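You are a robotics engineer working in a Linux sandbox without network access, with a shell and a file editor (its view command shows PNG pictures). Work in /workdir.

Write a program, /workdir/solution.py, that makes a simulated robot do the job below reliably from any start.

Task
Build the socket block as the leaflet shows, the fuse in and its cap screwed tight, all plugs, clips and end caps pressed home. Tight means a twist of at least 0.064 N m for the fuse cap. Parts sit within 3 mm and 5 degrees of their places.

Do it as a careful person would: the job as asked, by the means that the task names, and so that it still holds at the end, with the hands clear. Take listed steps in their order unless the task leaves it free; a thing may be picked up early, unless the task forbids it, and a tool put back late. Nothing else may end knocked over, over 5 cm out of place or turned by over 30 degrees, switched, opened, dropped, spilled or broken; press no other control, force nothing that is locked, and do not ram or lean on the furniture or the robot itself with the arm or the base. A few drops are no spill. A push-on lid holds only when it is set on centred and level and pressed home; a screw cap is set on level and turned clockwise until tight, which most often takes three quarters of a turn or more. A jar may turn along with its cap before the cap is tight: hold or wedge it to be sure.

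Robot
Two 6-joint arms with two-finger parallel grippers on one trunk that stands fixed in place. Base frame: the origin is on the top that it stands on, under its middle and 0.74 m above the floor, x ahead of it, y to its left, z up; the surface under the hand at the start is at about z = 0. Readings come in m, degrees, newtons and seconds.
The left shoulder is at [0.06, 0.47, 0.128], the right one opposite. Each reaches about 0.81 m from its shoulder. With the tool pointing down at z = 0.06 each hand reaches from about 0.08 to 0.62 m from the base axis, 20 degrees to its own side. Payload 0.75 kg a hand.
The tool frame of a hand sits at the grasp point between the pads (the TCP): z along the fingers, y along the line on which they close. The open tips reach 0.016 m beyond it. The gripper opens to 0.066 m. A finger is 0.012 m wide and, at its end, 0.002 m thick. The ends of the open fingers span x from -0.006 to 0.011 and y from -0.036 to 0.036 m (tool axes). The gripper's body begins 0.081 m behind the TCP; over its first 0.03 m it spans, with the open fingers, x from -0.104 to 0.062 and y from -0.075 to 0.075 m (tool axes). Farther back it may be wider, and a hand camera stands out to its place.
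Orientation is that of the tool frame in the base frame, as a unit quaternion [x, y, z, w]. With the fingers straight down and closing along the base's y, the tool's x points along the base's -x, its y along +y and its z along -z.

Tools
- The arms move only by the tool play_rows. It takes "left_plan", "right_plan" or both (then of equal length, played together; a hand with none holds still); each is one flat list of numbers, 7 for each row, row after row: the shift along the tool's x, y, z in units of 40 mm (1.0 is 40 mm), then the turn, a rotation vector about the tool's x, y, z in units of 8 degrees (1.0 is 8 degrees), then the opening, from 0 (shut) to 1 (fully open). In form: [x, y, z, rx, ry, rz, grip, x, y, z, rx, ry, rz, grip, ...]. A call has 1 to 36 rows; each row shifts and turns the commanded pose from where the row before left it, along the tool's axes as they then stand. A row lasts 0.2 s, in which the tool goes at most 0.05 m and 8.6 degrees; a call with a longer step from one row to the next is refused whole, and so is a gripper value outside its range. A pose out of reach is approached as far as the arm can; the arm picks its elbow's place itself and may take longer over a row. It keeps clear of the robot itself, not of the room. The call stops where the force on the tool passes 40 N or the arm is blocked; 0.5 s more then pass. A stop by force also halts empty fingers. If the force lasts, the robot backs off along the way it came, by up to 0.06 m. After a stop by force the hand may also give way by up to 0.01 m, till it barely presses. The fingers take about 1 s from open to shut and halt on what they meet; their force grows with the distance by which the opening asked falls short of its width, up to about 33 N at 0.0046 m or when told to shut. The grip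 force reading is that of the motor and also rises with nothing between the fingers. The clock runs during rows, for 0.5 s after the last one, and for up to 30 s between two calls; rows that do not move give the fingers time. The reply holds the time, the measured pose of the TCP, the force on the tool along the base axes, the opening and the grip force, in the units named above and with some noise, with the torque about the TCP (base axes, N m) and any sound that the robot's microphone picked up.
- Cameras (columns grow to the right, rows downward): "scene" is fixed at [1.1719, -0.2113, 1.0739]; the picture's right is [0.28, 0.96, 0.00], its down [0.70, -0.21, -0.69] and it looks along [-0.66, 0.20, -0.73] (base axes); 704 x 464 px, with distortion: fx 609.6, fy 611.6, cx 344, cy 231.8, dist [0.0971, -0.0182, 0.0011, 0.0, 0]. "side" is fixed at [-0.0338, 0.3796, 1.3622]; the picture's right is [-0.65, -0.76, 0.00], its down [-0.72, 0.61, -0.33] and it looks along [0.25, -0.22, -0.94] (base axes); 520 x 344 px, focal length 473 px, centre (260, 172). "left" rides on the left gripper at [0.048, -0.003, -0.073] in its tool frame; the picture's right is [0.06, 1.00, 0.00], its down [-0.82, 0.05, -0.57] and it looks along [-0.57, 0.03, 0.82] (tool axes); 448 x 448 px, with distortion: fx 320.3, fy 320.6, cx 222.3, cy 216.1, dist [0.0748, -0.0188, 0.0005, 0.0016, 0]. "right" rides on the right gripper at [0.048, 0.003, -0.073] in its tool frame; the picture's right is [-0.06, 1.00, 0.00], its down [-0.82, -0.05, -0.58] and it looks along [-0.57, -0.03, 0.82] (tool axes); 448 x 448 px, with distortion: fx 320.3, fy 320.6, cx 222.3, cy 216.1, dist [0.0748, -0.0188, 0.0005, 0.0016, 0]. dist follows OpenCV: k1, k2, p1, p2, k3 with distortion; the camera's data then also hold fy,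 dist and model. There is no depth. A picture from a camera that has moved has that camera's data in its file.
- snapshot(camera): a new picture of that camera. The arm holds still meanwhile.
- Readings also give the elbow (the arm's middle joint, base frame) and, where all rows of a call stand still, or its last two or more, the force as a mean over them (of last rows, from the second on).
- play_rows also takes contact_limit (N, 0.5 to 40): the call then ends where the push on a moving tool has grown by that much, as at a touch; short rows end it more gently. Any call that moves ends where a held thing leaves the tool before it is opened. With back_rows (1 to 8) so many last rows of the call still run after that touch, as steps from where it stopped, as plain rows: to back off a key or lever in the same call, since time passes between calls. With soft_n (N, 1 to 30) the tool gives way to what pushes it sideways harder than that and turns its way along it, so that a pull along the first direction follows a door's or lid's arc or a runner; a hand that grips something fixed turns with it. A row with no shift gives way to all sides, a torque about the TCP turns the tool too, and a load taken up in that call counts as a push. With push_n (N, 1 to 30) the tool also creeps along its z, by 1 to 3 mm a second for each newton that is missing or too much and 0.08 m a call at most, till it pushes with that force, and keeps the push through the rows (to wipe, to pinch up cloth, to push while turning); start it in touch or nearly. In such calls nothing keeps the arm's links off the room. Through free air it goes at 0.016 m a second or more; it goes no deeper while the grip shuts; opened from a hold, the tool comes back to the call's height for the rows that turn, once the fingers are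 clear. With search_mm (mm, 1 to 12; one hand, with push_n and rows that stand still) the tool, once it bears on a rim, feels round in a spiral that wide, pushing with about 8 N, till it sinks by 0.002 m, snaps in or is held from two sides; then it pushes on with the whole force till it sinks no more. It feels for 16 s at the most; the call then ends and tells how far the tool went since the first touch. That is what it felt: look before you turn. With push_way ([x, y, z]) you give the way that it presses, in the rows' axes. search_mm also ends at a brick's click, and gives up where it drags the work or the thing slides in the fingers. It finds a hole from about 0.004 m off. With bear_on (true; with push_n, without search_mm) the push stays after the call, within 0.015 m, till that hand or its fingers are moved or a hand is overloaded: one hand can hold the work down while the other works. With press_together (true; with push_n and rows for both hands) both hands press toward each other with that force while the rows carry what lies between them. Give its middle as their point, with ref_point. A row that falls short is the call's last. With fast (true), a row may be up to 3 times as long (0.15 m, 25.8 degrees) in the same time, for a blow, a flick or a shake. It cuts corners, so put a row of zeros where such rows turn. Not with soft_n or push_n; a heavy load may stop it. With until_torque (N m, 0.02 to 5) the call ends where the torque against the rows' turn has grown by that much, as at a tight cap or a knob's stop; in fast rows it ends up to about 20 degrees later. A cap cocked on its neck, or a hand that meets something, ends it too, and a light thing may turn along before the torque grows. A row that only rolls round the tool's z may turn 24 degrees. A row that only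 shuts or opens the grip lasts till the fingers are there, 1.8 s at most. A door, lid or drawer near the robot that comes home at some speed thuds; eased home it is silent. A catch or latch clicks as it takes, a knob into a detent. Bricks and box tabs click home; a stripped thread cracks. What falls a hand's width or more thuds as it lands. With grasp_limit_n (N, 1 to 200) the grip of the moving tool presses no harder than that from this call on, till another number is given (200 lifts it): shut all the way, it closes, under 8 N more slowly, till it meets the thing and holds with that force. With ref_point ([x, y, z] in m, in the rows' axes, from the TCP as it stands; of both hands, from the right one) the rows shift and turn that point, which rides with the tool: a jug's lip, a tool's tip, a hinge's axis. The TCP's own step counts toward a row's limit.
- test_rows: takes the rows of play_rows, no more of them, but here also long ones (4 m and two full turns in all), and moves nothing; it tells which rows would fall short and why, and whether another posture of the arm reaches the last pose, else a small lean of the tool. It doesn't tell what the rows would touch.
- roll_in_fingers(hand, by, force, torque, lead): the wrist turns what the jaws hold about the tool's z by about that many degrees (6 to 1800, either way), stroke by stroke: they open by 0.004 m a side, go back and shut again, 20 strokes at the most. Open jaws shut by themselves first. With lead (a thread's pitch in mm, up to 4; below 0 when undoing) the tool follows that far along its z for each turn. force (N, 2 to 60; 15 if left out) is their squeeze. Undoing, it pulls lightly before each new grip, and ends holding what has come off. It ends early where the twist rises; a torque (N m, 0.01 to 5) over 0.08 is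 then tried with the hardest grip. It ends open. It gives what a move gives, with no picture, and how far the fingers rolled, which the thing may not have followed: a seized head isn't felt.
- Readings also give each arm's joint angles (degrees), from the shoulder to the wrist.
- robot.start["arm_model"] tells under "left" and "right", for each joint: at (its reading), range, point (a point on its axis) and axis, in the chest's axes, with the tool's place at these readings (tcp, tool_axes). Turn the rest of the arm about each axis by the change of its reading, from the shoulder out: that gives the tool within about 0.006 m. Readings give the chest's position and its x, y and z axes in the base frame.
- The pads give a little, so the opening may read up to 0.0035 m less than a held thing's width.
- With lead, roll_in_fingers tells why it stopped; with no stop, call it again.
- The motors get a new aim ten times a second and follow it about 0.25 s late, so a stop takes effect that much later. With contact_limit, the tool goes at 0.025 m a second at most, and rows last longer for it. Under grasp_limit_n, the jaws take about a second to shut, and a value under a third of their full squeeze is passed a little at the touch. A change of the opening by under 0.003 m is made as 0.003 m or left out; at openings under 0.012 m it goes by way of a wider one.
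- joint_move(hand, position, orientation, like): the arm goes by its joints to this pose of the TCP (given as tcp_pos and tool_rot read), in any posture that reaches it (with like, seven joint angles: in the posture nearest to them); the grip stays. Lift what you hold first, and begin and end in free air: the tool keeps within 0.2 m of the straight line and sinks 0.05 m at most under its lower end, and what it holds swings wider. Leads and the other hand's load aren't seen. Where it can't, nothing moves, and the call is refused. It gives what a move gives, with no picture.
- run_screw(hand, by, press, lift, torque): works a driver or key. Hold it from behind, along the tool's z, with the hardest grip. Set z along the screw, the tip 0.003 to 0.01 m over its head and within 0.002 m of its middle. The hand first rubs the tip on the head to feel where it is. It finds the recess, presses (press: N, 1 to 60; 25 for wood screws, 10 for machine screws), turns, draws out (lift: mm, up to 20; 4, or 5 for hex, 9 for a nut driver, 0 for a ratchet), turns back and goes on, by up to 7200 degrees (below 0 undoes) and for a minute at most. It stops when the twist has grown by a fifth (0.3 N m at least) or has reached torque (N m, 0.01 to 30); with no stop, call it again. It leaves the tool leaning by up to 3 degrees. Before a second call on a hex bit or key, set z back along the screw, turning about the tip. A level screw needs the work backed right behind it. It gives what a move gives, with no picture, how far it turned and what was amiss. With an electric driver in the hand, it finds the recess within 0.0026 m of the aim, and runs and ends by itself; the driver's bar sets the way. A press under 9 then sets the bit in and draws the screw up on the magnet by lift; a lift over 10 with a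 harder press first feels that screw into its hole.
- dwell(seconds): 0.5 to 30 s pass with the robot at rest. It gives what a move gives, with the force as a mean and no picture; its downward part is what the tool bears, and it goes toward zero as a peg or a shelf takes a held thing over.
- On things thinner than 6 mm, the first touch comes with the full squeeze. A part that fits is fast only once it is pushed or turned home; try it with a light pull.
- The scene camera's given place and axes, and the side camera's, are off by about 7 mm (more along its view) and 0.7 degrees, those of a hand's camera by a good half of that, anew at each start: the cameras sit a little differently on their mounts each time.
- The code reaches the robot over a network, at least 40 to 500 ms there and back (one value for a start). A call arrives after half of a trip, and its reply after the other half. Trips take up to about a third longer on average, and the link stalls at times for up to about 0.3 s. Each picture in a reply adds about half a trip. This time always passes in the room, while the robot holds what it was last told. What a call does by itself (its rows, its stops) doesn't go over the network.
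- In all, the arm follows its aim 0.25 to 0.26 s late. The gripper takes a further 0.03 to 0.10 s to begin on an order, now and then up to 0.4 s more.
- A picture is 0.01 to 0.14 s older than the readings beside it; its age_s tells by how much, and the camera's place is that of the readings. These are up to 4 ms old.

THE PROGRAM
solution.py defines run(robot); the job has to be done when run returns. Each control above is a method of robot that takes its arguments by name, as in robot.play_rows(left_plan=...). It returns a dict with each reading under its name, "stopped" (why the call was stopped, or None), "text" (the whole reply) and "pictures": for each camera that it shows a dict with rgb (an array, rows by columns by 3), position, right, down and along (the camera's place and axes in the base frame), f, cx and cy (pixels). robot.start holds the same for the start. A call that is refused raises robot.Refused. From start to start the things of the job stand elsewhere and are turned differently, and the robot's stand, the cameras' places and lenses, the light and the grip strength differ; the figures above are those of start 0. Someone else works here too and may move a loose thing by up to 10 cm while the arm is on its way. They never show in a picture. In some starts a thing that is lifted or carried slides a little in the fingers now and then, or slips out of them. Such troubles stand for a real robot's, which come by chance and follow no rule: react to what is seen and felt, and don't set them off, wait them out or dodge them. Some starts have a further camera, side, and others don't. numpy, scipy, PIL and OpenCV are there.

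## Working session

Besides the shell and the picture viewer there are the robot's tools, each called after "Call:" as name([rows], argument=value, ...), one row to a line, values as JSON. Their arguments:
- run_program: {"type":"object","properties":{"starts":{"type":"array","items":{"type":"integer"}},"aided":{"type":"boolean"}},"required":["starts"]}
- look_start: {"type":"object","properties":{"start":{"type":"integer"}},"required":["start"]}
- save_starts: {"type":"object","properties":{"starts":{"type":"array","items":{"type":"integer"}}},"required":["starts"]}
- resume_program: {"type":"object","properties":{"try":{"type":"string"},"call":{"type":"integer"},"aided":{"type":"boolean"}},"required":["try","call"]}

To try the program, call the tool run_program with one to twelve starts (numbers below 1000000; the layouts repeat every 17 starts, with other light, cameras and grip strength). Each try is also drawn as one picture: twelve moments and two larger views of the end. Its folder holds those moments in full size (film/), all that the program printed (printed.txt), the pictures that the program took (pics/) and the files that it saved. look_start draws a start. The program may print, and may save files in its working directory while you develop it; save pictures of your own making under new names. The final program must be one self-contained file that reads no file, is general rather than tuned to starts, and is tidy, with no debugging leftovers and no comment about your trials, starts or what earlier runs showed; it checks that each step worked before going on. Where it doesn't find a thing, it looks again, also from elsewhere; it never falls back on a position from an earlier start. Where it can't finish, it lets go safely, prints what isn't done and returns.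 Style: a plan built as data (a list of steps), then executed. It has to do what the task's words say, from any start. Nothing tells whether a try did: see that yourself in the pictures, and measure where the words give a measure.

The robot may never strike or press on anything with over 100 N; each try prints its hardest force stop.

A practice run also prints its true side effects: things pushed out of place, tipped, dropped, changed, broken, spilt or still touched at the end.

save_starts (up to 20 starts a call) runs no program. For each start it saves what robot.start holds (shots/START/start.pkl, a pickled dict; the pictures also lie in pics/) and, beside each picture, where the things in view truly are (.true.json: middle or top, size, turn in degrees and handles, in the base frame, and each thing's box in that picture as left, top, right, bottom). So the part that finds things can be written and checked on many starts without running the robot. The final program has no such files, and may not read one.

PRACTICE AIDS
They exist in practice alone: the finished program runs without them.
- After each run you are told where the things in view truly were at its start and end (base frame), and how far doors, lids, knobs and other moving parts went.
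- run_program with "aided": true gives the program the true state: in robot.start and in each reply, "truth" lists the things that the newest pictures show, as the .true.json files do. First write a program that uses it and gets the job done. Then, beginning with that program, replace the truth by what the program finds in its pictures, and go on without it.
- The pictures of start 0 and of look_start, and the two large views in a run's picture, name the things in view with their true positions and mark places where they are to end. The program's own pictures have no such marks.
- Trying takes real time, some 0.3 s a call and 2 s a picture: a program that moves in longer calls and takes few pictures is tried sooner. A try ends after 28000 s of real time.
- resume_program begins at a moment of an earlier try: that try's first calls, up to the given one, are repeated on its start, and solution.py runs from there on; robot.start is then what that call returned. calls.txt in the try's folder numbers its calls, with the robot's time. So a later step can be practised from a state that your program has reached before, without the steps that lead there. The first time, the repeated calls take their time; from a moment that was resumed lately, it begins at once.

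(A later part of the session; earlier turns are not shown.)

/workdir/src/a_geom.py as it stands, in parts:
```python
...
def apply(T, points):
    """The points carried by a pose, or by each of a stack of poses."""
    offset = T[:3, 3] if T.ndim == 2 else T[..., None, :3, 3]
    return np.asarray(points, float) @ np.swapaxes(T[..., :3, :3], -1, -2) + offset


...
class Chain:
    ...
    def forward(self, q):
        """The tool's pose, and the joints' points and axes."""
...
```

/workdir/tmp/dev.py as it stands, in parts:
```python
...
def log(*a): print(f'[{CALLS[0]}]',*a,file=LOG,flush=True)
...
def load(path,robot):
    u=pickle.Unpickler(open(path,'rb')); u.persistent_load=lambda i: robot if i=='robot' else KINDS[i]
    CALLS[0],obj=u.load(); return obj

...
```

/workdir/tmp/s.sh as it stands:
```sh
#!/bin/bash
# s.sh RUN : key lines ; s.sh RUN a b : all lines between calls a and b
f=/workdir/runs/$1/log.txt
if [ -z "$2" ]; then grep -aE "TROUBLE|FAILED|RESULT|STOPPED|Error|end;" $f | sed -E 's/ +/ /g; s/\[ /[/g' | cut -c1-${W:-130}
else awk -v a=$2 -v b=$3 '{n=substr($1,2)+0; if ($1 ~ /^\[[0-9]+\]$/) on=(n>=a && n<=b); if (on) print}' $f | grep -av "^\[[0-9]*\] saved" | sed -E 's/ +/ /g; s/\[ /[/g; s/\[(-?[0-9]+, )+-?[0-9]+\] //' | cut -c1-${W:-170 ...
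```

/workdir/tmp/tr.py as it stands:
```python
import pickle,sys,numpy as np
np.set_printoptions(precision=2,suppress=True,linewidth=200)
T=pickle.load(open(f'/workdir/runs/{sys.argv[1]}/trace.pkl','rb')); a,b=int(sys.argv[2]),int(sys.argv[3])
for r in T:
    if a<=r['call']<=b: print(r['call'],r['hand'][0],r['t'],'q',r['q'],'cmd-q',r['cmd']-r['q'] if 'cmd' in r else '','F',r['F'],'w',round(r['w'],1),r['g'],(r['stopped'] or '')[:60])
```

```bash
cd /workdir; for d in runs/02[2-4]_start*; do echo == $d; grep -aE "\] stroke|set on|RESULT fuse cap" $d/log.txt | sed -E 's/ +/ /g; s/\[ /[/g' | head -9| cut -c1-120; done 2>/dev/null | head -120; python3 - <<'E'
import pickle,numpy as np
for s,a,b in (('4',948,953),('12',958,966)):
    T=pickle.load(open(f'/workdir/runs/024_start{s}/trace.pkl','rb'))
    print([(r['call'],r['M'][2],round(r['w'],1)) for r in T if a<=r['call']<=b])
E
```

```text
== runs/022_start6
== runs/023_start10
[273] set on 0 [-0.06 -1.27 2.1 -0.29 -0.23 0.11] [1.4, -0.4, 11.3] [0.26, 0.32, -0.04]
[274] set on 2 [0.03 -1.26 2.1 -0.28 -0.23 -0. ] [-1.2, -0.3, 10.2] [-0.2, -0.07, 0.01]
[275] set on 4 [0.03 -1.26 2. -0.28 -0.23 -0. ] [4.5, -5.8, 17.4] [0.25, 0.25, -0.02]
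== runs/023_start7
== runs/024_start1
[897] set on [0.8 -1.38 4.6 -0.32 -0.46 -0.06]
[901] stroke [0.06 0.01 0.01] [-2.83 -0.77 4.92] 33.0
[914] stroke [0.04 0.07 0.04 0.07 0.06 0.04 0.08] [0.42 0.13 2.34] 33.5
[929] stroke [-0.02 0.05 0.07 0.05 -0.01 0.07 0.07] [-0.75 0.36 1.47] 32.9
[943] stroke [0.03 0.09 0.08 0.04 0.03 0.01 0.05] [-0.49 0.09 0.97] 32.9
[957] stroke [0.05 0.07 0.05 0.01 0.1 0.1 0.41] [-0.53 0.31 -1.07] 33.0
[969] RESULT fuse cap False [-0.03 0.41 -0.41 -1.41 -0.58 0. ]
[1884] RESULT fuse cap False [-0.16 2.18 -0.91 -2.44 0.14 -0.01]
== runs/024_start12
[825] set on [3.83 -1.33 7.14 -1.18 -1.01 0.18]
[904] set on [0.89 -0.49 2.71 -0.26 -0.26 0.18]
[908] stroke [0.05 0.01 -0.03] [-0.6 -1.23 2.82] 32.8
[922] stroke [-0.02 0.08 0.05 0.04 -0.03 0.05 0.02] [-0.8 -1.22 1.8 ] 32.6
[935] stroke [0.04 0.06 0.04 0.01 0.02 0.01 0.04] [-1.15 -0.71 1.05] 32.6
[950] stroke [-0. 0.07 0.07 0.05 -0.01 0.03 0.06] [-1.1 -1.28 -0.28] 33.1
== runs/024_start14
[1159] set on [-0.13 -0.34 1.96 -0.17 -0.12 0.13]
[1165] stroke [0.06 0.09 0.11 0.03 0.01] [0.53 0.18 2.05] 26.2
[1181] stroke [0.04 0.03 0.02 0.03 0.02 0.05 -0.01] [-0.2 -0.44 1.37] 26.1
[1199] stroke [0.07 0.03 0.09 0.08 -0.03 0.06 -0.01] [0.03 -0.2 0.73] 25.9
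[1214] stroke [0.08 0.1 0.06 0.06 -0.02 0.04 0.06] [-0.62 -0.33 0.14] 26.0
[1230] stroke [0.08 0.32 0.24 0.15 0.23 0.27 0.16] [5.86 0.48 1.41] 25.9
[1242] RESULT fuse cap False [-0.03 0.36 -0.28 -1.11 -0.34 0. ]
[1929] RESULT fuse cap False [-0.05 0.13 0.05 -1.91 -0.59 0.01]
== runs/024_start15
[1130] set on [-0.54 -0.75 2.71 -0.28 0.02 0.04]
[1133] stroke [0.06 0.03] [-0.99 -0.21 2.51] 29.7
[1149] stroke [-0.01 -0.01 0.07 0.08 0.06 0.05 0.06] [-0.83 -0.37 1.51] 30.0
[1163] stroke [-0. -0.01 0.03 0.04 0.04 0.06 -0.02] [-0.82 -0.33 0.77] 29.7
[1177] stroke [0. 0.04 0.09 0.03 0.04 0. 0.05] [-0.48 -0.18 -0.02] 29.8
[1192] stroke [0.07 0.1 0.1 0.13 0.36 0.35 0.22] [0.17 -0.3 -1.02] 29.5
[1204] RESULT fuse cap False [0.29 0.01 0.3 1.4 0.47 0.01]
[1906] RESULT fuse cap False [-0.18 0.05 0.48 1.9 1.72 0.03]
== runs/024_start2
[1546] set on [-0.25 -1.05 2.42 -0.37 -0.02 0.02]
[1549] stroke [0.05 0. ] [-1.07 -0.42 2.45] 33.3
[1565] stroke [0.04 0.04 0.05 0.04 0.04 0.05 -0. ] [-0.56 -0.19 1.65] 33.1
[1581] stroke [0.11 0.06 0.05 0.06 0.01 0.04 0.01] [-0.15 0.03 0.47] 32.7
[1596] stroke [0.03 -0.01 0.05 0.09 -0. -0.01 0.01] [-0.14 0.06 -0.28] 32.9
[1610] stroke [-0.01 0.1 0.07 0.22 0.2 0.38 0.18] [5.44 1.2 -0.41] 32.7
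[1622] RESULT fuse cap False [-0.26 1. -1.19 -1.07 -1.02 0.01]
[2255] RESULT fuse cap False [-0.11 1.81 -0.31 -1.36 -1.72 0.01]
== runs/024_start4
[890] set on [-0.53 -0.98 3.08 -0.54 -0.15 -0.03]
[894] stroke [0.04 0.02 0.01] [-1.41 0.2 2.4 ] 28.7
[910] stroke [0.09 0.04 0.02 0.06 0.02 0.04 0.05] [-0.35 -0.35 1.43] 28.8
[925] stroke [0.01 0.07 0.04 0.07 0.04 0.09 0.06] [-0.95 -0.15 0.43] 29.0
[939] stroke [0.03 0.06 0.05 0.07 -0. 0.01 -0. ] [-0.83 -0.5 -0.54] 28.6
== runs/024_start6
[954] set on [-0.4 -0.09 2.49 -0.4 -0.1 -0.4 ]
[960] stroke [-0. 0.03 0. -0.02 0.01] [0.22 -0.32 2.3 ] 33.5
[976] stroke [0.04 0.02 0.03 0.08 -0.01 0.01 -0. ] [-0.33 -0.14 1.16] 32.8
[994] stroke [0.03 -0.02 0.02 0.02 0.01 0.02 0. ] [0.66 0.51 0.48] 33.5
[1008] stroke [0. -0.01 -0.01 0.01 -0. -0.01 -0. ] [0.26 -0.14 -0.47] 33.0
[1026] stroke [0.13 0.17 0.48 0.35 0.25 0.32 0.18] [6.13 2.55 -0.48] 32.8
[1038] RESULT fuse cap False [0.7 -0.15 1.75 -0.23 0.26 -0. ]
[2308] RESULT fuse cap False [1.72 -0.79 3.71 -1.07 0.91 -0.01]
[2322] stroke [0.33 0.36 0.24 0.27 0.46] [0.46 0.57 -0.47] 32.6
== runs/024_start9
[899] set on [1.67 -3.95 7.42 -0.28 -0.27 -0.28]
[912] set on [0.71 -0.2 2.7 -0.12 -0.16 0.04]
[915] stroke [-0. 0.07] [1.22 0.75 2.47] 32.9
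[929] stroke [0.02 0.01 0.02 0. 0.03 0.05 0.05] [1.39 0.41 2.72] 33.2
[944] stroke [0.03 0.05 0.01 0.02 0.03 0.01 -0.03] [0.34 0.14 1.95] 33.2
[962] stroke [0.03 0.01 0.07 0.05 0.08 -0. 0.05] [0.55 0.05 1.2 ] 33.3
[976] stroke [0.06 0.1 0.04 0.13 0.3 0.12 0.28] [1.05 0.56 -0.47] 33.2
[988] RESULT fuse cap False [-0.01 0.6 -0.52 -1.48 -0.48 0. ]
[1765] RESULT fuse cap False [0.22 0.73 0.89 -1.73 -0.74 0.01]
[(948, 0.01, 19.4), (949, 0.06, 19.4), (950, 0.08, 19.4), (951, 0.35, 19.4), (952, 0.02, 17.7), (953, -0.01, 0.0)]
[(958, -0.06, 28.8), (959, 0.0, 28.8), (960, -0.01, 19.7), (961, 0.03, 19.7), (962, 0.06, 19.7), (963, 0.21, 19.7), (964, 0.24, 19.7), (965, 0.3, 19.0), (966, -0.05, 0.0)]
```

```bash
cd /workdir; W=190 tmp/s.sh 024_start1 1038 1150 | grep -v STOPPED | head -44; python3 tmp/tr.py 024_start1 1044 1050;  python3 tmp/tr.py 024_start6 52 57; python3 tmp/tr.py 024_start12 1147 1153; sed -n '/^class Chain/,$p' src/a_geom.py
```

```text
[1038] measure clip [-0.43 -0.74 -0.01 0.18 0.29 -0.23] edges 0.83/94 at [46.85 75.21 28.17] 89.8 rail [-0.25 0.63 -0.03]
[1038] RESULT clip True [-0.15 0.21 0.27 0.06 0.41 -0.21]
[1038] === step 11 clip t 1718.2 20:42:10
[1044] confirm clip [-0.04 -0.47 -0.01 -0. -0. -0.25] <fill 0.59 edges 0.88/155 q 2.35 lead 17>
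[1044] plan clip 14.8 [('pick', 'right', 0), ('put', 'right', 0), ('pick', 'left', 0), ('pass', 'left', 39), ('fit', 'right', 0)]
[1046] before grasp clip [0.35 0.28 0.01 -0.01 -0.04 -0.09] <fill 0.63 edges 0.86/97 q 2.36 lead 0> <cam 0.92/276 ok 1.0>
[1049] BLOCKED right [0.59 1.97 -4.32 -0.21 -0.34 -0.16] [-1.8, 1.3, 5.6]
[1050] at grasp clip [0.7 2.06 -22.22 -0.2 -0.35 -0.06] sweep 7.0 width 41.0
[1051] TROUBLE Trouble('the right hand did not get the clip') 
[1058] confirm clip [-0.02 0.02 -0.01 0. 0. -0.03] <fill 0.59 edges 0.89/158 q 2.37 lead 20>
[1058] plan clip 17.8 [('pick', 'right', 0), ('put', 'right', 0), ('pick', 'left', 0), ('pass', 'left', 39), ('fit', 'right', 0)]
[1060] before grasp clip [0.44 0.3 -0.02 0.07 -0.04 -0.21] <fill 0.63 edges 0.88/97 q 2.39 lead 0> <cam 0.92/271 ok 1.3>
[1066] BLOCKED right [0.17 1.1 -20.49 0.13 -0.36 0.21] [-0.4, -0.1, 4.8]
[1067] at grasp clip [0.27 1.2 -20.39 0.13 -0.36 0.21] sweep 7.0 width 41.0
[1068] TROUBLE Trouble('the right hand did not get the clip') 
[1075] confirm clip [0. -0.04 0.01 -0. -0. 0.12] <fill 0.59 edges 0.88/158 q 2.35 lead 20>
[1075] plan clip 20.8 [('pick', 'right', 0), ('put', 'right', 0), ('pick', 'left', 0), ('pass', 'left', 39), ('fit', 'right', 0)]
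[1077] before grasp clip [0.51 0.38 -0.06 0.09 -0.05 -0.2 ] <fill 0.62 edges 0.87/97 q 2.35 lead 0> <cam 0.92/291 ok 1.3>
[1083] BLOCKED right [-2.41 -0.04 -14.42 -0.27 0.34 0.25] [-0.2, 0.0, 6.5]
[1084] at grasp clip [-2.31 0.06 -14.22 -0.27 0.34 0.25] sweep 7.0 width 41.0
[1085] TROUBLE Trouble('the right hand did not get the clip') 
[1092] confirm clip [0.01 0.04 -0.01 -0. -0. -0.15] <fill 0.58 edges 0.89/157 q 2.35 lead 20>
[1092] plan clip 23.8 [('pick', 'right', 0), ('put', 'right', 0), ('pick', 'left', 0), ('pass', 'left', 39), ('fit', 'right', 0)]
[1094] before grasp clip [0.49 0.44 -0.04 0.02 -0.05 0.21] <fill 0.62 edges 0.87/98 q 2.37 lead 0> <cam 0.92/269 ok 0.9>
[1097] BLOCKED right [-0.42 1.32 -2.45 0.37 -0.21 0.17] [-0.7, 1.2, 5.4]
[1098] at grasp clip [-0.3 1.43 -20.35 0.37 -0.21 0.17] sweep 7.0 width 41.0
[1099] TROUBLE Trouble('the right hand did not get the clip') 
[1106] confirm clip [0.01 0.03 -0. 0. 0. 0.11] <fill 0.59 edges 0.87/158 q 2.34 lead 20>
[1106] plan clip 26.8 [('pick', 'right', 0), ('put', 'right', 0), ('pick', 'left', 0), ('pass', 'left', 39), ('fit', 'right', 0)]
[1108] before grasp clip [0.42 0.26 -0.01 0.01 -0.04 0.05] <fill 0.62 edges 0.87/98 q 2.36 lead 0> <cam 0.92/287 ok 1.1>
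[1111] BLOCKED right [0.07 1.74 -5.06 0.03 -0.08 0.11] [-1.1, 1.5, 5.3]
[1112] at grasp clip [-0.23 1.56 -22.35 0.03 -0.08 0.12] sweep 7.0 width 41.0
[1113] TROUBLE Trouble('the right hand did not get the clip') 
[1120] confirm clip [0. -0.02 -0. -0. 0. -0.23] <fill 0.58 edges 0.89/155 q 2.36 lead 20>
[1120] plan clip 29.8 [('pick', 'right', 0), ('put', 'right', 0), ('pick', 'left', 0), ('pass', 'left', 39), ('fit', 'right', 0)]
[1122] before grasp clip [0.38 0.4 -0.04 0.03 -0.04 0.02] <fill 0.61 edges 0.86/97 q 2.34 lead 0> <cam 0.92/300 ok 1.1>
[1127] BLOCKED right [1.16 0.36 -15.57 0.29 -0.49 0.27] [6.4, 5.6, -1.0]
[1128] at grasp clip [1.25 0.46 -15.47 0.29 -0.49 0.27] sweep 7.0 width 41.0
[1129] TROUBLE Trouble('the right hand did not get the clip') 
[1136] confirm clip [-0. 0.01 0. -0. -0. 0.12] <fill 0.60 edges 0.89/159 q 2.37 lead 20>
[1136] plan clip 31.8 [('pick', 'right', 15), ('put', 'right', 15), ('pick', 'left', 0), ('pass', 'left', 39), ('fit', 'right', 0)]
[1138] before grasp clip [0.35 0.15 -0.15 -0.11 0. 0.01] <fill 0.50 edges 0.88/84 q 2.26 lead 0> <cam 0.89/167 ok 0.4>
[1141] at grasp clip [-0.44 0.44 0.51 -0.04 -0.08 -0.14] sweep 2.5 width 32.0
[1142] closed 26.0 of 26.9 [-0.12 0.94 1.14 0.13 -0.13 -0.05]
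1045 r 1743.1 q [  37.68 -110.34  138.88   -2.74   64.11  -17.27] cmd-q [-0.26  1.08  0.44 -0.49 -0.63 -0.2 ] F [-0.5, 1.4, 5.4] w 41.0 0.0 
1047 r 1744.3 q [  36.64 -106.14  142.86   -2.36   55.09  -18.44] cmd-q [0. 0. 0. 0. 0. 0.] F [-0.9, 1.0, 4.8] w 41.0 0.0 
1048 r 1745.0 q [  36.18 -105.49  142.95   -2.15   54.88  -19.01] cmd-q [0. 0. 0. 0. 0. 0.] F [-1.5, 0.9, 5.2] w 41.0 0.0 
1049 r 1745.8 q [  36.18 -105.48  143.     -2.15   54.83  -19.01] cmd-q [0. 0. 0. 0. 0. 0.] F [-1.8, 1.3, 5.6] w 41.0 0.0 
1050 r 1746.6 q [  36.17 -105.5   143.03   -2.15   54.82  -18.92] cmd-q [ 0.01  0.73 -0.03 -0.    0.02 -0.09] F [-1.4, 0.6, 5.9] w 41.0 0.0 
52 l 136.2 q [ -43.58 -108.65  137.25   -2.63   61.6   -60.74] cmd-q [-0.42  1.19  0.44 -0.13 -0.56 -0.43] F [0.8, 0.5, 5.1] w 66.1 0.0 
54 l 137.5 q [ -43.58 -108.44  137.4    -2.64   61.24  -60.72] cmd-q [0. 0. 0. 0. 0. 0.] F [1.2, 0.5, 4.7] w 66.1 0.1 
55 l 138.5 q [ -43.46 -108.42  137.44   -2.74   61.26  -60.56] cmd-q [0. 0. 0. 0. 0. 0.] F [0.7, 0.7, 5.0] w 66.1 0.0 
56 l 139.4 q [ -43.46 -108.43  137.49   -2.74   61.22  -60.55] cmd-q [0. 0. 0. 0. 0. 0.] F [0.6, 1.0, 3.9] w 66.1 0.1 
57 l 140.3 q [ -43.54 -108.03  137.54   -2.72   61.18  -60.63] cmd-q [ 0.08  0.31 -0.05 -0.03  0.05  0.08] F [0.3, 0.9, 2.6] w 66.1 0.1 
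1148 l 2132.1 q [ -32.29 -100.43  136.55   -4.38   61.84  -31.22] cmd-q [ 0.86  0.59  0.21 -0.43 -0.76  0.86] F [1.1, -0.1, 5.0] w 50.0 0.1 
1149 l 2132.9 q [ -31.57 -100.09  136.69   -4.76   61.43  -30.38] cmd-q [ 0.93  0.39 -0.24 -0.2  -0.51  0.75] F [-3.1, 1.3, 2.7] w 50.0 0.0 
1150 l 2134.2 q [-31.71 -97.59 138.76  -5.    56.61 -30.05] cmd-q [0. 0. 0. 0. 0. 0.] F [0.9, 0.9, 5.4] w 50.0 0.0 
1151 l 2135.0 q [-31.74 -97.57 138.82  -5.01  56.53 -30.07] cmd-q [0. 0. 0. 0. 0. 0.] F [1.3, 0.2, 5.4] w 50.0 0.1 
1152 l 2135.8 q [-31.68 -97.5  138.83  -5.07  56.56 -29.97] cmd-q [0. 0. 0. 0. 0. 0.] F [1.0, 1.0, 5.3] w 50.0 0.0 
1153 l 2136.7 q [-31.83 -97.49 138.85  -4.98  56.57 -30.18] cmd-q [ 0.15  0.57 -0.02 -0.09 -0.02  0.21] F [0.2, 1.4, 5.5] w 50.0 0.1 
class Chain:
    """Kinematics of one arm: waist, shoulder, elbow, forearm roll, wrist pitch and wrist roll.

    Poses are in the base frame; all methods take stacks of poses or of joint angles as well.
    """
    AXES = (2, 1, 1, 0, 1, 0)
    TOOL = np.array([[0, 0, 1], [0, 1, 0], [-1, 0, 0]], float)

    def __init__(self, model, chest):
        used = [0, 1, 3, 4, 5, 6]
        points = apply(chest, 1000 * np.array(model["point"], float)[used])
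        tool = chest @ pose(np.array(model["tool_axes"], float).T, 1000 * np.array(model["tcp"], float))
        self.shoulder = points[1]
        self.links = (0, norm(points[2] - points[1]), norm(points[4] - points[2]), 0, 0, norm(tool[:3, 3] - points[4]))
        rest = self.inverse(tool)
        signs = np.sign((self.forward(rest)[2] * (np.array(model["axis"], float)[used] @ chest[:3, :3].T)).sum(1))
        travel = (np.array(model["range"], float) - np.array(model["at"], float)[:, None])[used]
        self.limits = np.sort(rest[:, None] + signs[:, None] * travel, axis=1)

    def forward(self, q):
        """The tool's pose, and the joints' points and axes."""
        R, p = np.eye(3), np.broadcast_to(self.shoulder, q.shape[:-1] + (3,))
        points, directions = [], []
        for j, (axis, length) in enumerate(zip(self.AXES, self.links)):
            R = R @ spins(axis, q[..., j])
            points.append(p)
            directions.append(R[..., axis])
            p = p + length * R[..., 0]
        T = np.zeros(q.shape[:-1] + (4, 4))
        T[..., :3, :3], T[..., :3, 3], T[..., 3, 3] = R @ self.TOOL, p, 1
        return T, np.stack(points, -2), np.stack(directions, -2)

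    def inverse(self, T):
        """Joint angles with the elbow up; NaN where the pose is out of reach."""
        upper, fore = self.links[1:3]
        w = T[..., :3, 3] - self.links[5] * T[..., :3, 2] - self.shoulder
        d = np.linalg.norm(w, axis=-1)
        cosine = (d * d - upper * upper - fore * fore) / (2 * upper * fore)
        bend = np.arccos(np.where(np.abs(cosine) < 1, cosine, np.nan))
        lift = np.arcsin(w[..., 2] / d) + np.arctan2(fore * np.sin(bend), upper + fore * np.cos(bend))
        waist, lift, bend = np.degrees([np.arctan2(w[..., 1], w[..., 0]), lift, bend])
        R = np.swapaxes(spins(2, waist) @ spins(1, bend - lift), -1, -2) @ T[..., :3, :3] @ self.TOOL.T
        wrist = np.degrees([np.arctan2(R[..., 1, 0], -R[..., 2, 0]), np.arccos(np.clip(R[..., 0, 0], -1, 1)),
                            np.arctan2(R[..., 0, 1], R[..., 0, 2])])
        return np.stack([waist, -lift, bend, *wrist], -1)

    def allows(self, q):
        """Whether the gripper's ends stay out of the room round the shoulder, which the robot does not let them into."""
        ends = apply(self.forward(q)[0], [(0, -75, -95), (0, 75, -95)]) - self.shoulder
        return ((np.hypot(ends[..., 0], ends[..., 1]) > 96) | (ends[..., 2] > 110)).all(-1)

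    def jacobian(self, q):
        """The tool's step per degree of each joint."""
        T, points, directions = self.forward(q)
        return np.r_[np.radians(np.cross(directions, T[:3, 3] - points)).T, directions.T]

    def loads(self, q):
        """The torque of the arm's own weight on each joint, roughly, in N m."""
        T, points, directions = self.forward(q)
        masses = ((2, 0.8, (points[..., 1, :] + points[..., 2, :]) / 2), (3, 0.7, (points[..., 2, :] + points[..., 4, :]) / 2),
                  (5, 0.9, T[..., :3, 3] - 130 * T[..., :3, 2]))
        out = np.zeros(q.shape)
        for joints, mass, centre in masses:
            lever = (centre[..., None, :] - points[..., :joints, :]) / 1000
            out[..., :joints] += mass * 9.81 * (np.cross(lever, -EZ) * directions[..., :joints, :]).sum(-1)
        return out
```

```bash
cd /workdir; cat tmp/ld.py; cat > tmp/keep.py <<'E'
exec(open('/workdir/tmp/ld.py').read())
import glob,re
job=ld('024_start1','s0')
np.set_printoptions(precision=0,suppress=True,linewidth=200)
rows=[];ok=[]
for d in sorted(glob.glob('/workdir/runs/0[12]*_start*')):
    try: T=pickle.load(open(d+'/trace.pkl','rb')); L=open(d+'/log.txt',errors='ignore').read()
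    except Exception: continue
    calls={int(c) for c in re.findall(r'\[(\d+)\] STOPPED \w+ \w+ hand out of reach',L)}
    for r in T:
        if np.isnan(r['q']).any(): continue
        a=job.arms[r['hand']=='right']
        if r['call'] in calls and r['call']+1 not in calls: rows.append((d[-12:],r['call'],r['hand'],r['q']))
        elif r['call'] not in calls and r['call']-1 not in calls and r['call']-2 not in calls: ok.append(r['q'])
ch=job.arms[0].chain
def feat(q):
    T=ch.forward(q)[0]
    ends=apply(T,[(0,-75,-95),(0,75,-95),(-104,0,-95),(62,0,-95),(0,0,-95),(0,0,0)])-ch.shoulder
    return np.hypot(ends[...,0],ends[...,1]),ends[...,2]
for d,c,h,q in rows:
    r,z=feat(q); print(d,c,h[0],q,'r',r,'z',z)
ok=np.array(ok); r,z=feat(ok)
print(len(ok))
i=np.argsort(r[:,4]+np.maximum(z[:,4]-110,0))[:600:25]
for k in i: print(ok[k],'r',r[k],'z',z[k])
E
OMP_NUM_THREADS=1 python3 tmp/keep.py
```

```text
import sys,types,builtins,pickle,glob,os
os.chdir('/workdir')
exec(open('/workdir/tmp/lib.py').read())
builtins.GL=globals()
def load(path):
    u=pickle.Unpickler(open(path,'rb')); u.persistent_load=lambda i: None if i=='robot' else KINDS[i]
    return u.load()[1]Traceback (most recent call last):
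  File "/workdir/tmp/keep.py", line 3, in <module>
    job=ld('024_start1','s0')
        ^^
NameError: name 'ld' is not defined. Did you mean: 'id'?
```

```bash
cd /workdir; cat tmp/lib.py; sed -i "s#job=ld('024_start1','s0')#job=load('runs/024_start1/s0.pkl')#" tmp/keep.py; OMP_NUM_THREADS=1 python3 tmp/keep.py
```

```text
import glob,pickle,json,time,sys,os
for f in sorted(glob.glob('/workdir/src/*.py')): exec(compile(open(f).read(),f,'exec'))
np.set_printoptions(precision=2,suppress=True,linewidth=170)
def draw(view,traces,scale=2,gamma=0.8,crop=None):
    im=(255*(np.clip(view.image,0,255)/255)**gamma).astype(np.uint8)[:,:,::-1]
    im=cv2.resize(im,None,fx=scale,fy=scale,interpolation=cv2.INTER_CUBIC)
    for t in traces:
        for p,o,s in zip(t.pixels,t.offset,t.strength):
            c=(0,255,0) if s>0 and abs(o)<0.8 else (0,255,255) if s>0 and abs(o)<2 else (0,0,255)
            q=(p+0.5)*scale-0.5
            cv2.circle(im,(int(round(q[0]*8)),int(round(q[1]*8))),8 if scale>=2 else 5,c,-1,cv2.LINE_AA,3)
    if crop is not None:
        c,r=crop; im=cv2.getRectSubPix(im,(int(2*r*scale),int(2*r*scale)),(float(c[0]*scale),float(c[1]*scale)))
    return im
def mont(ims,nc,name='tmp/a.png',labels=None):
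    ims=[np.ascontiguousarray(i) for i in ims]
    if labels is not None:
        for i,s in zip(ims,labels): cv2.putText(i,str(s),(4,16),0,0.5,(255,0,255),2)
    while len(ims)%nc: ims.append(ims[0]*0)
    cv2.imwrite('/workdir/'+name,np.vstack([np.hstack(ims[i:i+nc]) for i in range(0,len(ims),nc)]))
class Counted:
    """makes Shape.count repeatable for finite differences"""
    def __init__(s,build): s.build=build; s.counts=None
    def __call__(s,P,fresh=False):
        orig=Shape.count
        if fresh or s.counts is None:
            s.counts=[]
            def c(self,l): n=orig(self,l); s.counts.append(n); return n
        else:
            it=iter(s.counts)
            def c(self,l): return next(it)
        Shape.count=c
        try: return s.build(P)
        finally: Shape.count=orig
def bundle(build,P,sig,terms,spans=(5,3,2),blockers=lambda v:(),verbose=True):
    """build(P)->{name:shape}; terms: (view,camnode,shape name,body node). Optimises P and the nodes."""
    B=Counted(build); names=[k for k in P if sig.get(k,sig['*'])>0]; P0=dict(P); P=dict(P)
    nodes=list({id(n):n for t in terms for n in (t[1],t[3]) if n.info is not None}.values())
    m=len(names); slot={id(n):np.arange(m+6*i,m+6*i+6) for i,n in enumerate(nodes)}; N=m+6*len(nodes)
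    byview={}
    for t in terms: byview.setdefault(id(t[0]),[]).append(t)
    for span in spans:
        S=B(P,True); D={k:B({**P,k:P[k]+0.05}) for k in names}
        dep={n:[k for k in names if not(np.array_equal(D[k][n].p,S[n].p) and np.array_equal(D[k][n].radius,S[n].radius))] for n in S}
        data=[]
        for view,cam,n,body in terms:
            tr=Trace(view,cam.T,S[n],body.T,[(S[t[2]],t[3].T) for t in byview[id(view)] if t[3] is not body or t[2]!=n]+list(blockers(view))).search(span)
            if not len(tr.index): data.append(None); continue
            miss,Jb,Jc=tr.equations(cam.T,body.T); eye=apply(inv(body.T),cam.T[:3,3]); gl=Jb[:,:3]@body.T[:3,:3]
            Js=[((D[k][n].facing(eye)[0][tr.index]-tr.local)*gl).sum(1)/0.05 for k in dep[n]]
            Js=[np.where(abs(j)>30,0,j) for j in Js]
            J=[np.array(Js).T.reshape(len(miss),-1)]; idx=[np.array([names.index(k) for k in dep[n]],int)]
            for nd,JJ in ((body,Jb),(cam,Jc)):
                if id(nd) in slot: J.append(JJ); idx.append(slot[id(nd)])
            data.append((tr,miss,np.hstack(J),np.concatenate(idx)))
        x=np.zeros(N)
        for sc in (0.7,0.4,0.3,0.3):
            H=np.zeros((N,N)); b=np.zeros(N)
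            for i,k in enumerate(names): w=1/sig.get(k,sig['*'])**2; H[i,i]+=w; b[i]+=w*(P0[k]-P[k])
            for nd in nodes: s=slot[id(nd)]; H[np.ix_(s,s)]+=nd.info; b[s]+=nd.info@gap(nd.prior,nd.T)
            for d in data:
                if d is None: continue
                tr,miss,J,idx=d; r=miss+J@x[idx]; w=tr.weight*tr.strength/(1+(r/(sc*span))**2)**2
                H[np.ix_(idx,idx)]+=(J.T*w)@J; b[idx]-=J.T@(w*miss)
            x=np.linalg.solve(H,b)
        for i,k in enumerate(names): P[k]+=x[i]
        for nd in nodes: nd.T=moved(nd.T,x[slot[id(nd)]])
        if verbose: print('span',span,'share',round(sum(d[0].support() for d in data if d)/sum(d[0].weight.sum() for d in data if d),3),flush=True)
    sd=np.sqrt(np.diag(np.linalg.inv(H)))
    if verbose: print(' '.join(f'{k}={P[k]:.2f}'+(f'(±{sd[i]:.1f})' if sd[i]>0.25 else '') for i,k in enumerate(names)))
    return P,[d[0] if d else None for d in data]
def tool_read(r,h): return pose(Rotation.from_quat(r[h+'_tool_rot']).as_matrix(),1000*np.array(r[h+'_tcp_pos']))
def use(n): exec(open(f'/workdir/tmp/{n}.py').read().split('\nif __name__')[0],globals())
s/021_start6 56 l [ -43. -109.  137.   -3.   62.  -60.] r [234. 104. 231. 147. 165. 164.] z [ 42.  40.  37.  44.  41. -54.]
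s/021_start6 69 l [ -45. -109.  138.   -3.   61.  118.] r [101. 234. 153. 198. 164. 163.] z [ 38.  40.  43.  36.  39. -56.]
s/021_start6 78 l [ -60. -112.  138.    9.   65.   94.] r [ 84. 229. 166. 179. 155. 156.] z [ 51.  47.  36.  58.  49. -45.]
s/021_start6 85 l [ -59. -112.  137.    8.   65.   95.] r [ 86. 231. 167. 181. 157. 157.] z [ 52.  47.  37.  57.  50. -45.]
s/024_start1 1049 r [  36. -105.  143.   -2.   55.  -19.] r [193. 143. 252.  97. 152. 148.] z [  9.   6.   2.  11.   8. -87.]
s/024_start1 1066 r [  37. -105.  143.   -2.   54.  -18.] r [193. 145. 253.  98. 153. 149.] z [  7.   5.   0.   9.   6. -89.]
s/024_start1 1083 r [  36. -104.  144.   -2.   52.  -18.] r [195. 146. 255.  99. 155. 152.] z [  1.  -2.  -4.   2.  -0. -95.]
s/024_start1 1097 r [  37. -105.  143.   -3.   54.  -18.] r [194. 145. 254.  99. 154. 150.] z [  8.   4.   0.   9.   6. -89.]
s/024_start1 1111 r [  37. -106.  143.   -3.   55.  -18.] r [193. 144. 252.  98. 153. 149.] z [ 10.   7.   3.  12.   9. -86.]
s/024_start1 1127 r [  37. -104.  143.   -2.   53.  -17.] r [193. 146. 253.  98. 153. 149.] z [  2.  -0.  -5.   5.   1. -94.]
/024_start12 1152 l [-32. -98. 139.  -5.  57. -30.] r [224. 142. 262. 127. 171. 159.] z [  1.   3. -14.  11.   2. -92.]
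s/024_start6 56 l [ -43. -108.  137.   -3.   61.  -61.] r [235. 104. 231. 148. 165. 165.] z [ 41.  39.  36.  42.  40. -55.]
s/024_start6 69 l [ -45. -109.  138.   -3.   61.  118.] r [100. 234. 153. 197. 163. 163.] z [ 38.  40.  43.  36.  39. -56.]
s/024_start6 85 l [-28. -94. 136. -16.  60. -38.] r [250. 131. 256. 158. 185. 173.] z [  8.   3. -24.  23.   6. -85.]
s/024_start6 98 l [-29. -95. 136. -16.  61. 142.] r [129. 250. 151. 223. 184. 172.] z [  7.  12.  41.  -9.   9. -81.]
20726
[  37. -115.  134.   -2.   74.  -19.] r [189. 140. 248.  94. 149. 145.] z [ 76.  73.  69.  78.  75. -20.]
[  37. -104.  143.   -2.   53.  -18.] r [193. 146. 254.  98. 154. 150.] z [  3.   1.  -3.   5.   2. -93.]
[  40. -113.  130.   -2.   76.  129.] r [113. 228. 131. 207. 163. 159.] z [90. 88. 96. 85. 89. -6.]
[ -39. -111.  132.   -4.   70.  113.] r [100. 240. 165. 197. 168. 167.] z [ 73.  75.  80.  70.  74. -21.]
[ -57. -107.  136.    8.   58.  -66.] r [246. 122. 250. 155. 179. 186.] z [ 44.  44.  57.  36.  44. -50.]
[-55. -97. 141.   9.  42. -66.] r [250. 129. 256. 158. 184. 190.] z [ -11.  -11.    1.  -19.  -11. -106.]
[ 28. -93. 138.  -7.  47. -60.] r [262. 125. 250. 177. 191. 187.] z [ -14.  -13.  -23.   -8.  -13. -108.]
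[  36. -100.  138.  -37.   50.  -65.] r [273. 130. 204. 217. 200. 226.] z [ 34.  14. -24.  53.  24. -59.]
[  34. -102.  128.   -3.   65.   98.] r [129. 278. 219. 219. 203. 200.] z [ 63.  59.  65.  58.  61. -34.]
[ -35. -105.  125.    1.   66.  134.] r [166. 267. 154. 257. 209. 215.] z [84. 89. 80. 90. 86. -8.]
[ -63.  -95.  123.    6.   76. -145.] r [267. 173. 152. 260. 212. 191.] z [ 58.  67.  88.  47.  63. -29.]
[ -44. -101.  122.   -2.   70. -124.] r [284. 164. 180. 261. 220. 219.] z [87. 90. 87. 89. 88. -7.]
[ -72.  -94.  120.    7.   76. -162.] r [268. 209. 141. 284. 228. 209.] z [ 74.  68.  96.  56.  71. -21.]
[ 42. -98. 119.   0.  68. -48.] r [297. 189. 317. 201. 238. 238.] z [89. 88. 89. 88. 88. -7.]
[  2. -90. 126.  -3.  54.  91.] r [166. 316. 266. 246. 241. 239.] z [ 24.  22.  28.  20.  23. -72.]
[ 15. -94. 117.  -3.  71.  14.] r [245. 274. 351. 189. 249. 244.] z [90. 83. 82. 89. 86. -8.]
[ 60. -90. 122.   3.  59. -67.] r [323. 190. 314. 233. 254. 253.] z [ 39.  45.  46.  40.  42. -53.]
[ -5. -84. 125.  51.  67. -38.] r [258. 270. 362. 198. 259. 279.] z [-20.  87.  37.  32.  34. -32.]
[-38. -88. 121.  -4.  58. -40.] r [319. 218. 346. 222. 263. 262.] z [ 42.  36.  34.  42.  39. -56.]
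[   1.  -92.  113.   -3.   71. -132.] r [324. 218. 208. 312. 266. 264.] z [91. 99. 93. 97. 95.  0.]
[ 49. -90. 115.   3.  65. -43.] r [326. 231. 358. 229. 273. 273.] z [ 76.  80.  81.  76.  78. -17.]
[ 48. -90. 113.   0.  68.  48.] r [226. 336. 354. 240. 276. 275.] z [ 85.  85.  84.  86.  85. -10.]
[ 18. -82. 120.   3.  53.  72.] r [207. 351. 321. 269. 278. 277.] z [ 14.  14.   9.  17.  14. -81.]
[  18.  -90.  112.   -0.   66. -109.] r [352. 210. 265. 306. 280. 282.] z [89. 86. 86. 88. 87. -8.]
```

```bash
cd /workdir; cat >> tmp/keep.py <<'E'
print('-----')
def feat2(q,pts):
    T=ch.forward(q)[0]
    ends=apply(T,pts)-ch.shoulder
    r=np.hypot(ends[...,0],ends[...,1]); k=r.argmin(-1)
    return r.min(-1),np.take_along_axis(ends[...,2],k[...,None],-1)[...,0]
for name,pts in (('corners',[(x,y,-95) for x in (-104,0,62) for y in (-75,0,75)]),('c2',[(x,y,-95) for x in (-40,0,40) for y in (-75,0,75)]+[(62,0,-95)])):
    print(name,[int(feat2(q,pts)[0]) for d,c,h,q in rows])
    r,z=feat2(ok,pts); i=np.argsort(r+np.maximum(z-110,0))[:200:8]
    print([(int(r[k]),int(z[k])) for k in i])
E
OMP_NUM_THREADS=1 python3 tmp/keep.py | sed -n '/-----/,$p'
```

```text
-----
corners [72, 81, 83, 85, 81, 84, 84, 83, 82, 84, 81, 73, 81, 88, 76]
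[(32, 96), (38, 94), (54, 97), (55, 95), (61, 76), (73, 42), (74, 112), (81, 44), (82, 56), (83, 38), (84, 72), (84, 105), (80, 115), (86, 60), (87, 91), (88, -14), (89, 44), (90, 90), (94, 93), (97, 67), (99, 91), (99, 47), (101, -8), (104, 84), (106, 9)]
c2 [79, 79, 76, 77, 97, 97, 99, 98, 97, 97, 102, 80, 78, 101, 100]
[(76, 93), (78, 93), (80, 92), (82, 82), (80, 113), (86, 76), (91, 95), (94, 77), (96, -14), (96, 42), (97, 5), (98, 81), (100, 38), (103, 28), (106, 67), (107, 89), (108, 89), (110, 57), (112, 5), (116, 3), (118, 55), (120, 89), (123, 28), (126, 2), (128, 50)]
```

```bash
cd /workdir; W=190 tmp/s.sh 024_start6 1165 1500 | grep -vE "STOPPED|confirm|measure" | head -60
```

```text
[1165] RESULT clip True [0.03 -0.17 1.13 -0.64 0.22 1.76]
[1165] === step 12 outlet tester t 2180.0 20:46:01
[1175] plan outlet tester 7.4 [('pick', 'left', 0), ('put', 'left', 0), ('pick', 'right', 0), ('pass', 'right', 55), ('fit', 'left', 0)]
[1177] before grasp outlet tester [-0.04 0. 0.21 -0.02 0.34 0.08] <fill 0.70 edges 0.89/111 q 2.47 lead 0> <cam 0.88/227 ok 1.4>
[1180] BLOCKED left [0.36 -0.77 3.17 -0.22 -0.2 -0.04] [-0.9, 0.7, -6.2]
[1181] at grasp outlet tester [1.16 -1.95 -8.88 -0.09 -0.3 0.03] sweep 7.0 width 49.6
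[1182] TROUBLE Trouble('the left hand did not get the outlet tester') 
[1192] plan outlet tester 8.2 [('pick', 'left', 15), ('put', 'left', 15), ('pick', 'right', 0), ('pass', 'right', 55), ('fit', 'left', 0)]
[1194] before grasp outlet tester [0.06 -0.01 0.22 -0.19 0.34 -0.14] <fill 0.80 edges 0.87/109 q 2.53 lead 0> <cam 0.88/225 ok 1.9>
[1197] BLOCKED left [-0.56 -0.54 4.35 0.15 -0.41 -0.02] [3.5, 0.4, -3.4]
[1198] at grasp outlet tester [-1.27 -7.82 -8.06 0.3 -0.62 0.26] sweep 7.0 width 49.6
[1199] TROUBLE Trouble('the left hand did not get the outlet tester') 
[1209] plan outlet tester 8.3 [('pick', 'left', 0), ('put', 'left', 0), ('pick', 'right', 0), ('pass', 'right', 55), ('fit', 'left', 0)]
[1211] before grasp outlet tester [0.06 0.01 0.29 0.02 -0.05 0.37] <fill 0.83 edges 0.91/86 q 2.65 lead 0> <cam 0.92/442 ok 2.1>
[1221] at grasp outlet tester [-0.38 0.04 3.34 0.1 -0.23 -0.27] sweep 4.0 width 43.8
[1222] closed 34.8 of 35.8 [-1. -0.06 2.72 0.01 -0.15 -0.11]
[1224] inspect 1 outlet tester [0.68 -0.03 -0.44 -0.03 -0.39 0.12] share 0.89 of 85 lead 20 width 34.8 <cam 0.91/341 ok 1.4>
[1224] plan outlet tester 7.4 [('put', 'left', 0), ('pick', 'right', 0), ('pass', 'right', 55), ('fit', 'left', 0)]
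[1226] inspect 1 outlet tester [0.17 0.06 -0.31 -0.03 3.17 -0.03] share 0.78 of 81 lead 20 width 34.8 <cam 0.80/157 ok 1.6>
[1235] lowered outlet tester [0.14 0.06 0.93 -0.26 -0.12 0.01]
[1241] plan outlet tester 4.4 [('pick', 'right', 0), ('pass', 'right', 55), ('fit', 'left', 0)]
[1244] before grasp outlet tester [-0.12 -0.16 0.37 -0. -0.15 0.23] <fill 0.75 edges 0.92/90 q 2.58 lead 0> <cam 0.62/265 ok 2.2>
[1246] at grasp outlet tester [-0.06 -0.05 -0.14 0.13 0.06 0.06] sweep 7.0 width 50.2
[1247] closed 34.8 of 35.8 [0.16 1.03 2.25 0.45 -0.21 0.06]
[1249] inspect 1 outlet tester [-0.11 -0.14 0.49 0.03 -1.09 0. ] share 0.87 of 81 lead 20 width 34.8 <cam 0.76/152 ok 1.3>
[1249] plan outlet tester 4.4 [('pass', 'right', 55), ('fit', 'left', 0)]
[1251] inspect 1 outlet tester [-0.09 -0.09 0.17 -0.16 -0.8 0.15] share 0.90 of 81 lead 20 width 34.8 <cam 0.93/219 ok 0.6>
[1253] hand over outlet tester [-0.12 -1.11 -0.85 -0.04 -0.37 0.21] share 0.94 of 47 <cam 0.91/246 ok 1.6> [0.94, 0.48, 0.94, 0.63, 0.72]
[1260] at grasp outlet tester [0.22 -1.42 3.75 -0.59 0.03 0.25] sweep 4.5 width 40.9
[1261] TROUBLE Trouble('the left hand did not get the outlet tester') 
[1264] inspect 1 outlet tester [-0.23 0.03 0.95 -0. -2.09 0.07] share 0.85 of 81 lead 20 width 34.8 <cam 0.58/267 ok 0.6>
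[1271] lowered outlet tester [0.52 0.57 0.49 0.37 -0.07 0.25]
[1280] wide look outlet tester <fill 0.66 edges 0.84/140 q 2.35 lead 13>
[1294] plan outlet tester 4.7 [('pick', 'right', 0), ('pass', 'right', 42), ('fit', 'left', 0)]
[1296] before grasp outlet tester [0.01 0.17 0.32 0.07 0.09 -0.08] <fill 0.76 edges 0.91/89 q 2.57 lead 0> <cam 0.76/413 ok 0.9>
[1300] at grasp outlet tester [0.11 0.34 -0.39 0.22 -0.06 -0.1 ] sweep 7.0 width 49.9
[1301] closed 34.8 of 35.8 [-1.02 -0.84 -0.78 -0.13 0.24 0.16]
[1303] inspect 1 outlet tester [-0.31 0.1 -0.29 -0.08 -0.62 0.16] share 0.86 of 85 lead 20 width 34.8 <cam 0.76/304 ok 0.9>
[1303] plan outlet tester 4.5 [('pass', 'right', 42), ('fit', 'left', 0)]
[1305] inspect 1 outlet tester [-0.26 -0.01 -0.19 -0.01 -0.98 -0.03] share 0.86 of 83 lead 20 width 34.8 <cam 0.92/209 ok 1.2>
[1307] hand over outlet tester [-0.41 -1.05 -1.1 -0.47 0.2 -0.16] share 0.93 of 50 <cam 0.88/140 ok 0.9> [0.93, 0.64, 0.88, 0.73, 0.93]
[1310] BLOCKED left [1.06 -1.85 5.8 -0.67 -0.23 0.26] [-6.9, 11.4, -3.5]
[1311] at grasp outlet tester [5.51 -19.72 -12.01 -0.16 -0.28 0.26] sweep 4.5 width 41.5
[1312] TROUBLE Trouble('the left hand did not get the outlet tester') 
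[1312] plan outlet tester 7.4 [('pass', 'right', 55), ('fit', 'left', 0)]
[1315] inspect 1 outlet tester [-0.17 0.03 -0.13 -0.08 -1.29 0.1 ] share 0.88 of 83 lead 20 width 34.8 <cam 0.93/224 ok 0.8>
[1317] hand over outlet tester [0. -0.77 -0.59 -0.26 -0.16 0.2 ] share 0.92 of 52 <cam 0.91/239 ok 1.2> [0.92, 0.64, 0.92, 0.68, 0.65]
[1323] BLOCKED left [1.31 -0.99 4.81 -0.44 -0.22 0.27] [-2.3, 4.7, -1.4]
[1324] at grasp outlet tester [0.38 -1.94 10.58 -0.24 -0.13 0.48] sweep 4.5 width 41.8
[1325] TROUBLE Trouble('the left hand did not get the outlet tester') 
[1328] inspect 1 outlet tester [0.4 -0.01 0.36 -0.1 -8.68 0.15] share 0.83 of 84 lead 20 width 34.8 <cam 0.63/195 ok 0.9>
[1331] lowered outlet tester [-0.38 -0.71 -0.86 -0.08 0.34 0.07]
[1339] wide look outlet tester <fill 0.67 edges 0.84/142 q 2.35 lead 15>
[1353] plan outlet tester 6.8 [('pick', 'right', 0), ('pass', 'right', 42), ('fit', 'left', 0)]
[1355] before grasp outlet tester [-0.04 0.17 0.38 -0.07 -0.22 0.14] <fill 0.80 edges 0.93/99 q 2.66 lead 0> <cam 0.68/301 ok 0.9>
[1360] at grasp outlet tester [-0.28 0.15 -0.89 0.18 0.02 0. ] sweep 7.0 width 49.9
[1361] closed 34.8 of 35.8 [-0.39 -0.35 -1.4 0.07 0.05 -0. ]
[1363] inspect 1 outlet tester [-0.01 0.04 -0.6 -0.01 0. 0.09] share 0.91 of 106 lead 20 width 34.8 <cam 0.65/174 ok 1.3>
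[1363] plan outlet tester 5.0 [('pass', 'right', 42), ('fit', 'left', 0)]
[1365] inspect 1 outlet tester [-0.04 -0.05 -0.29 -0.03 0.06 -0.04] share 0.85 of 107 lead 20 width 34.8 <cam 0.87/240 ok 1.3>
```

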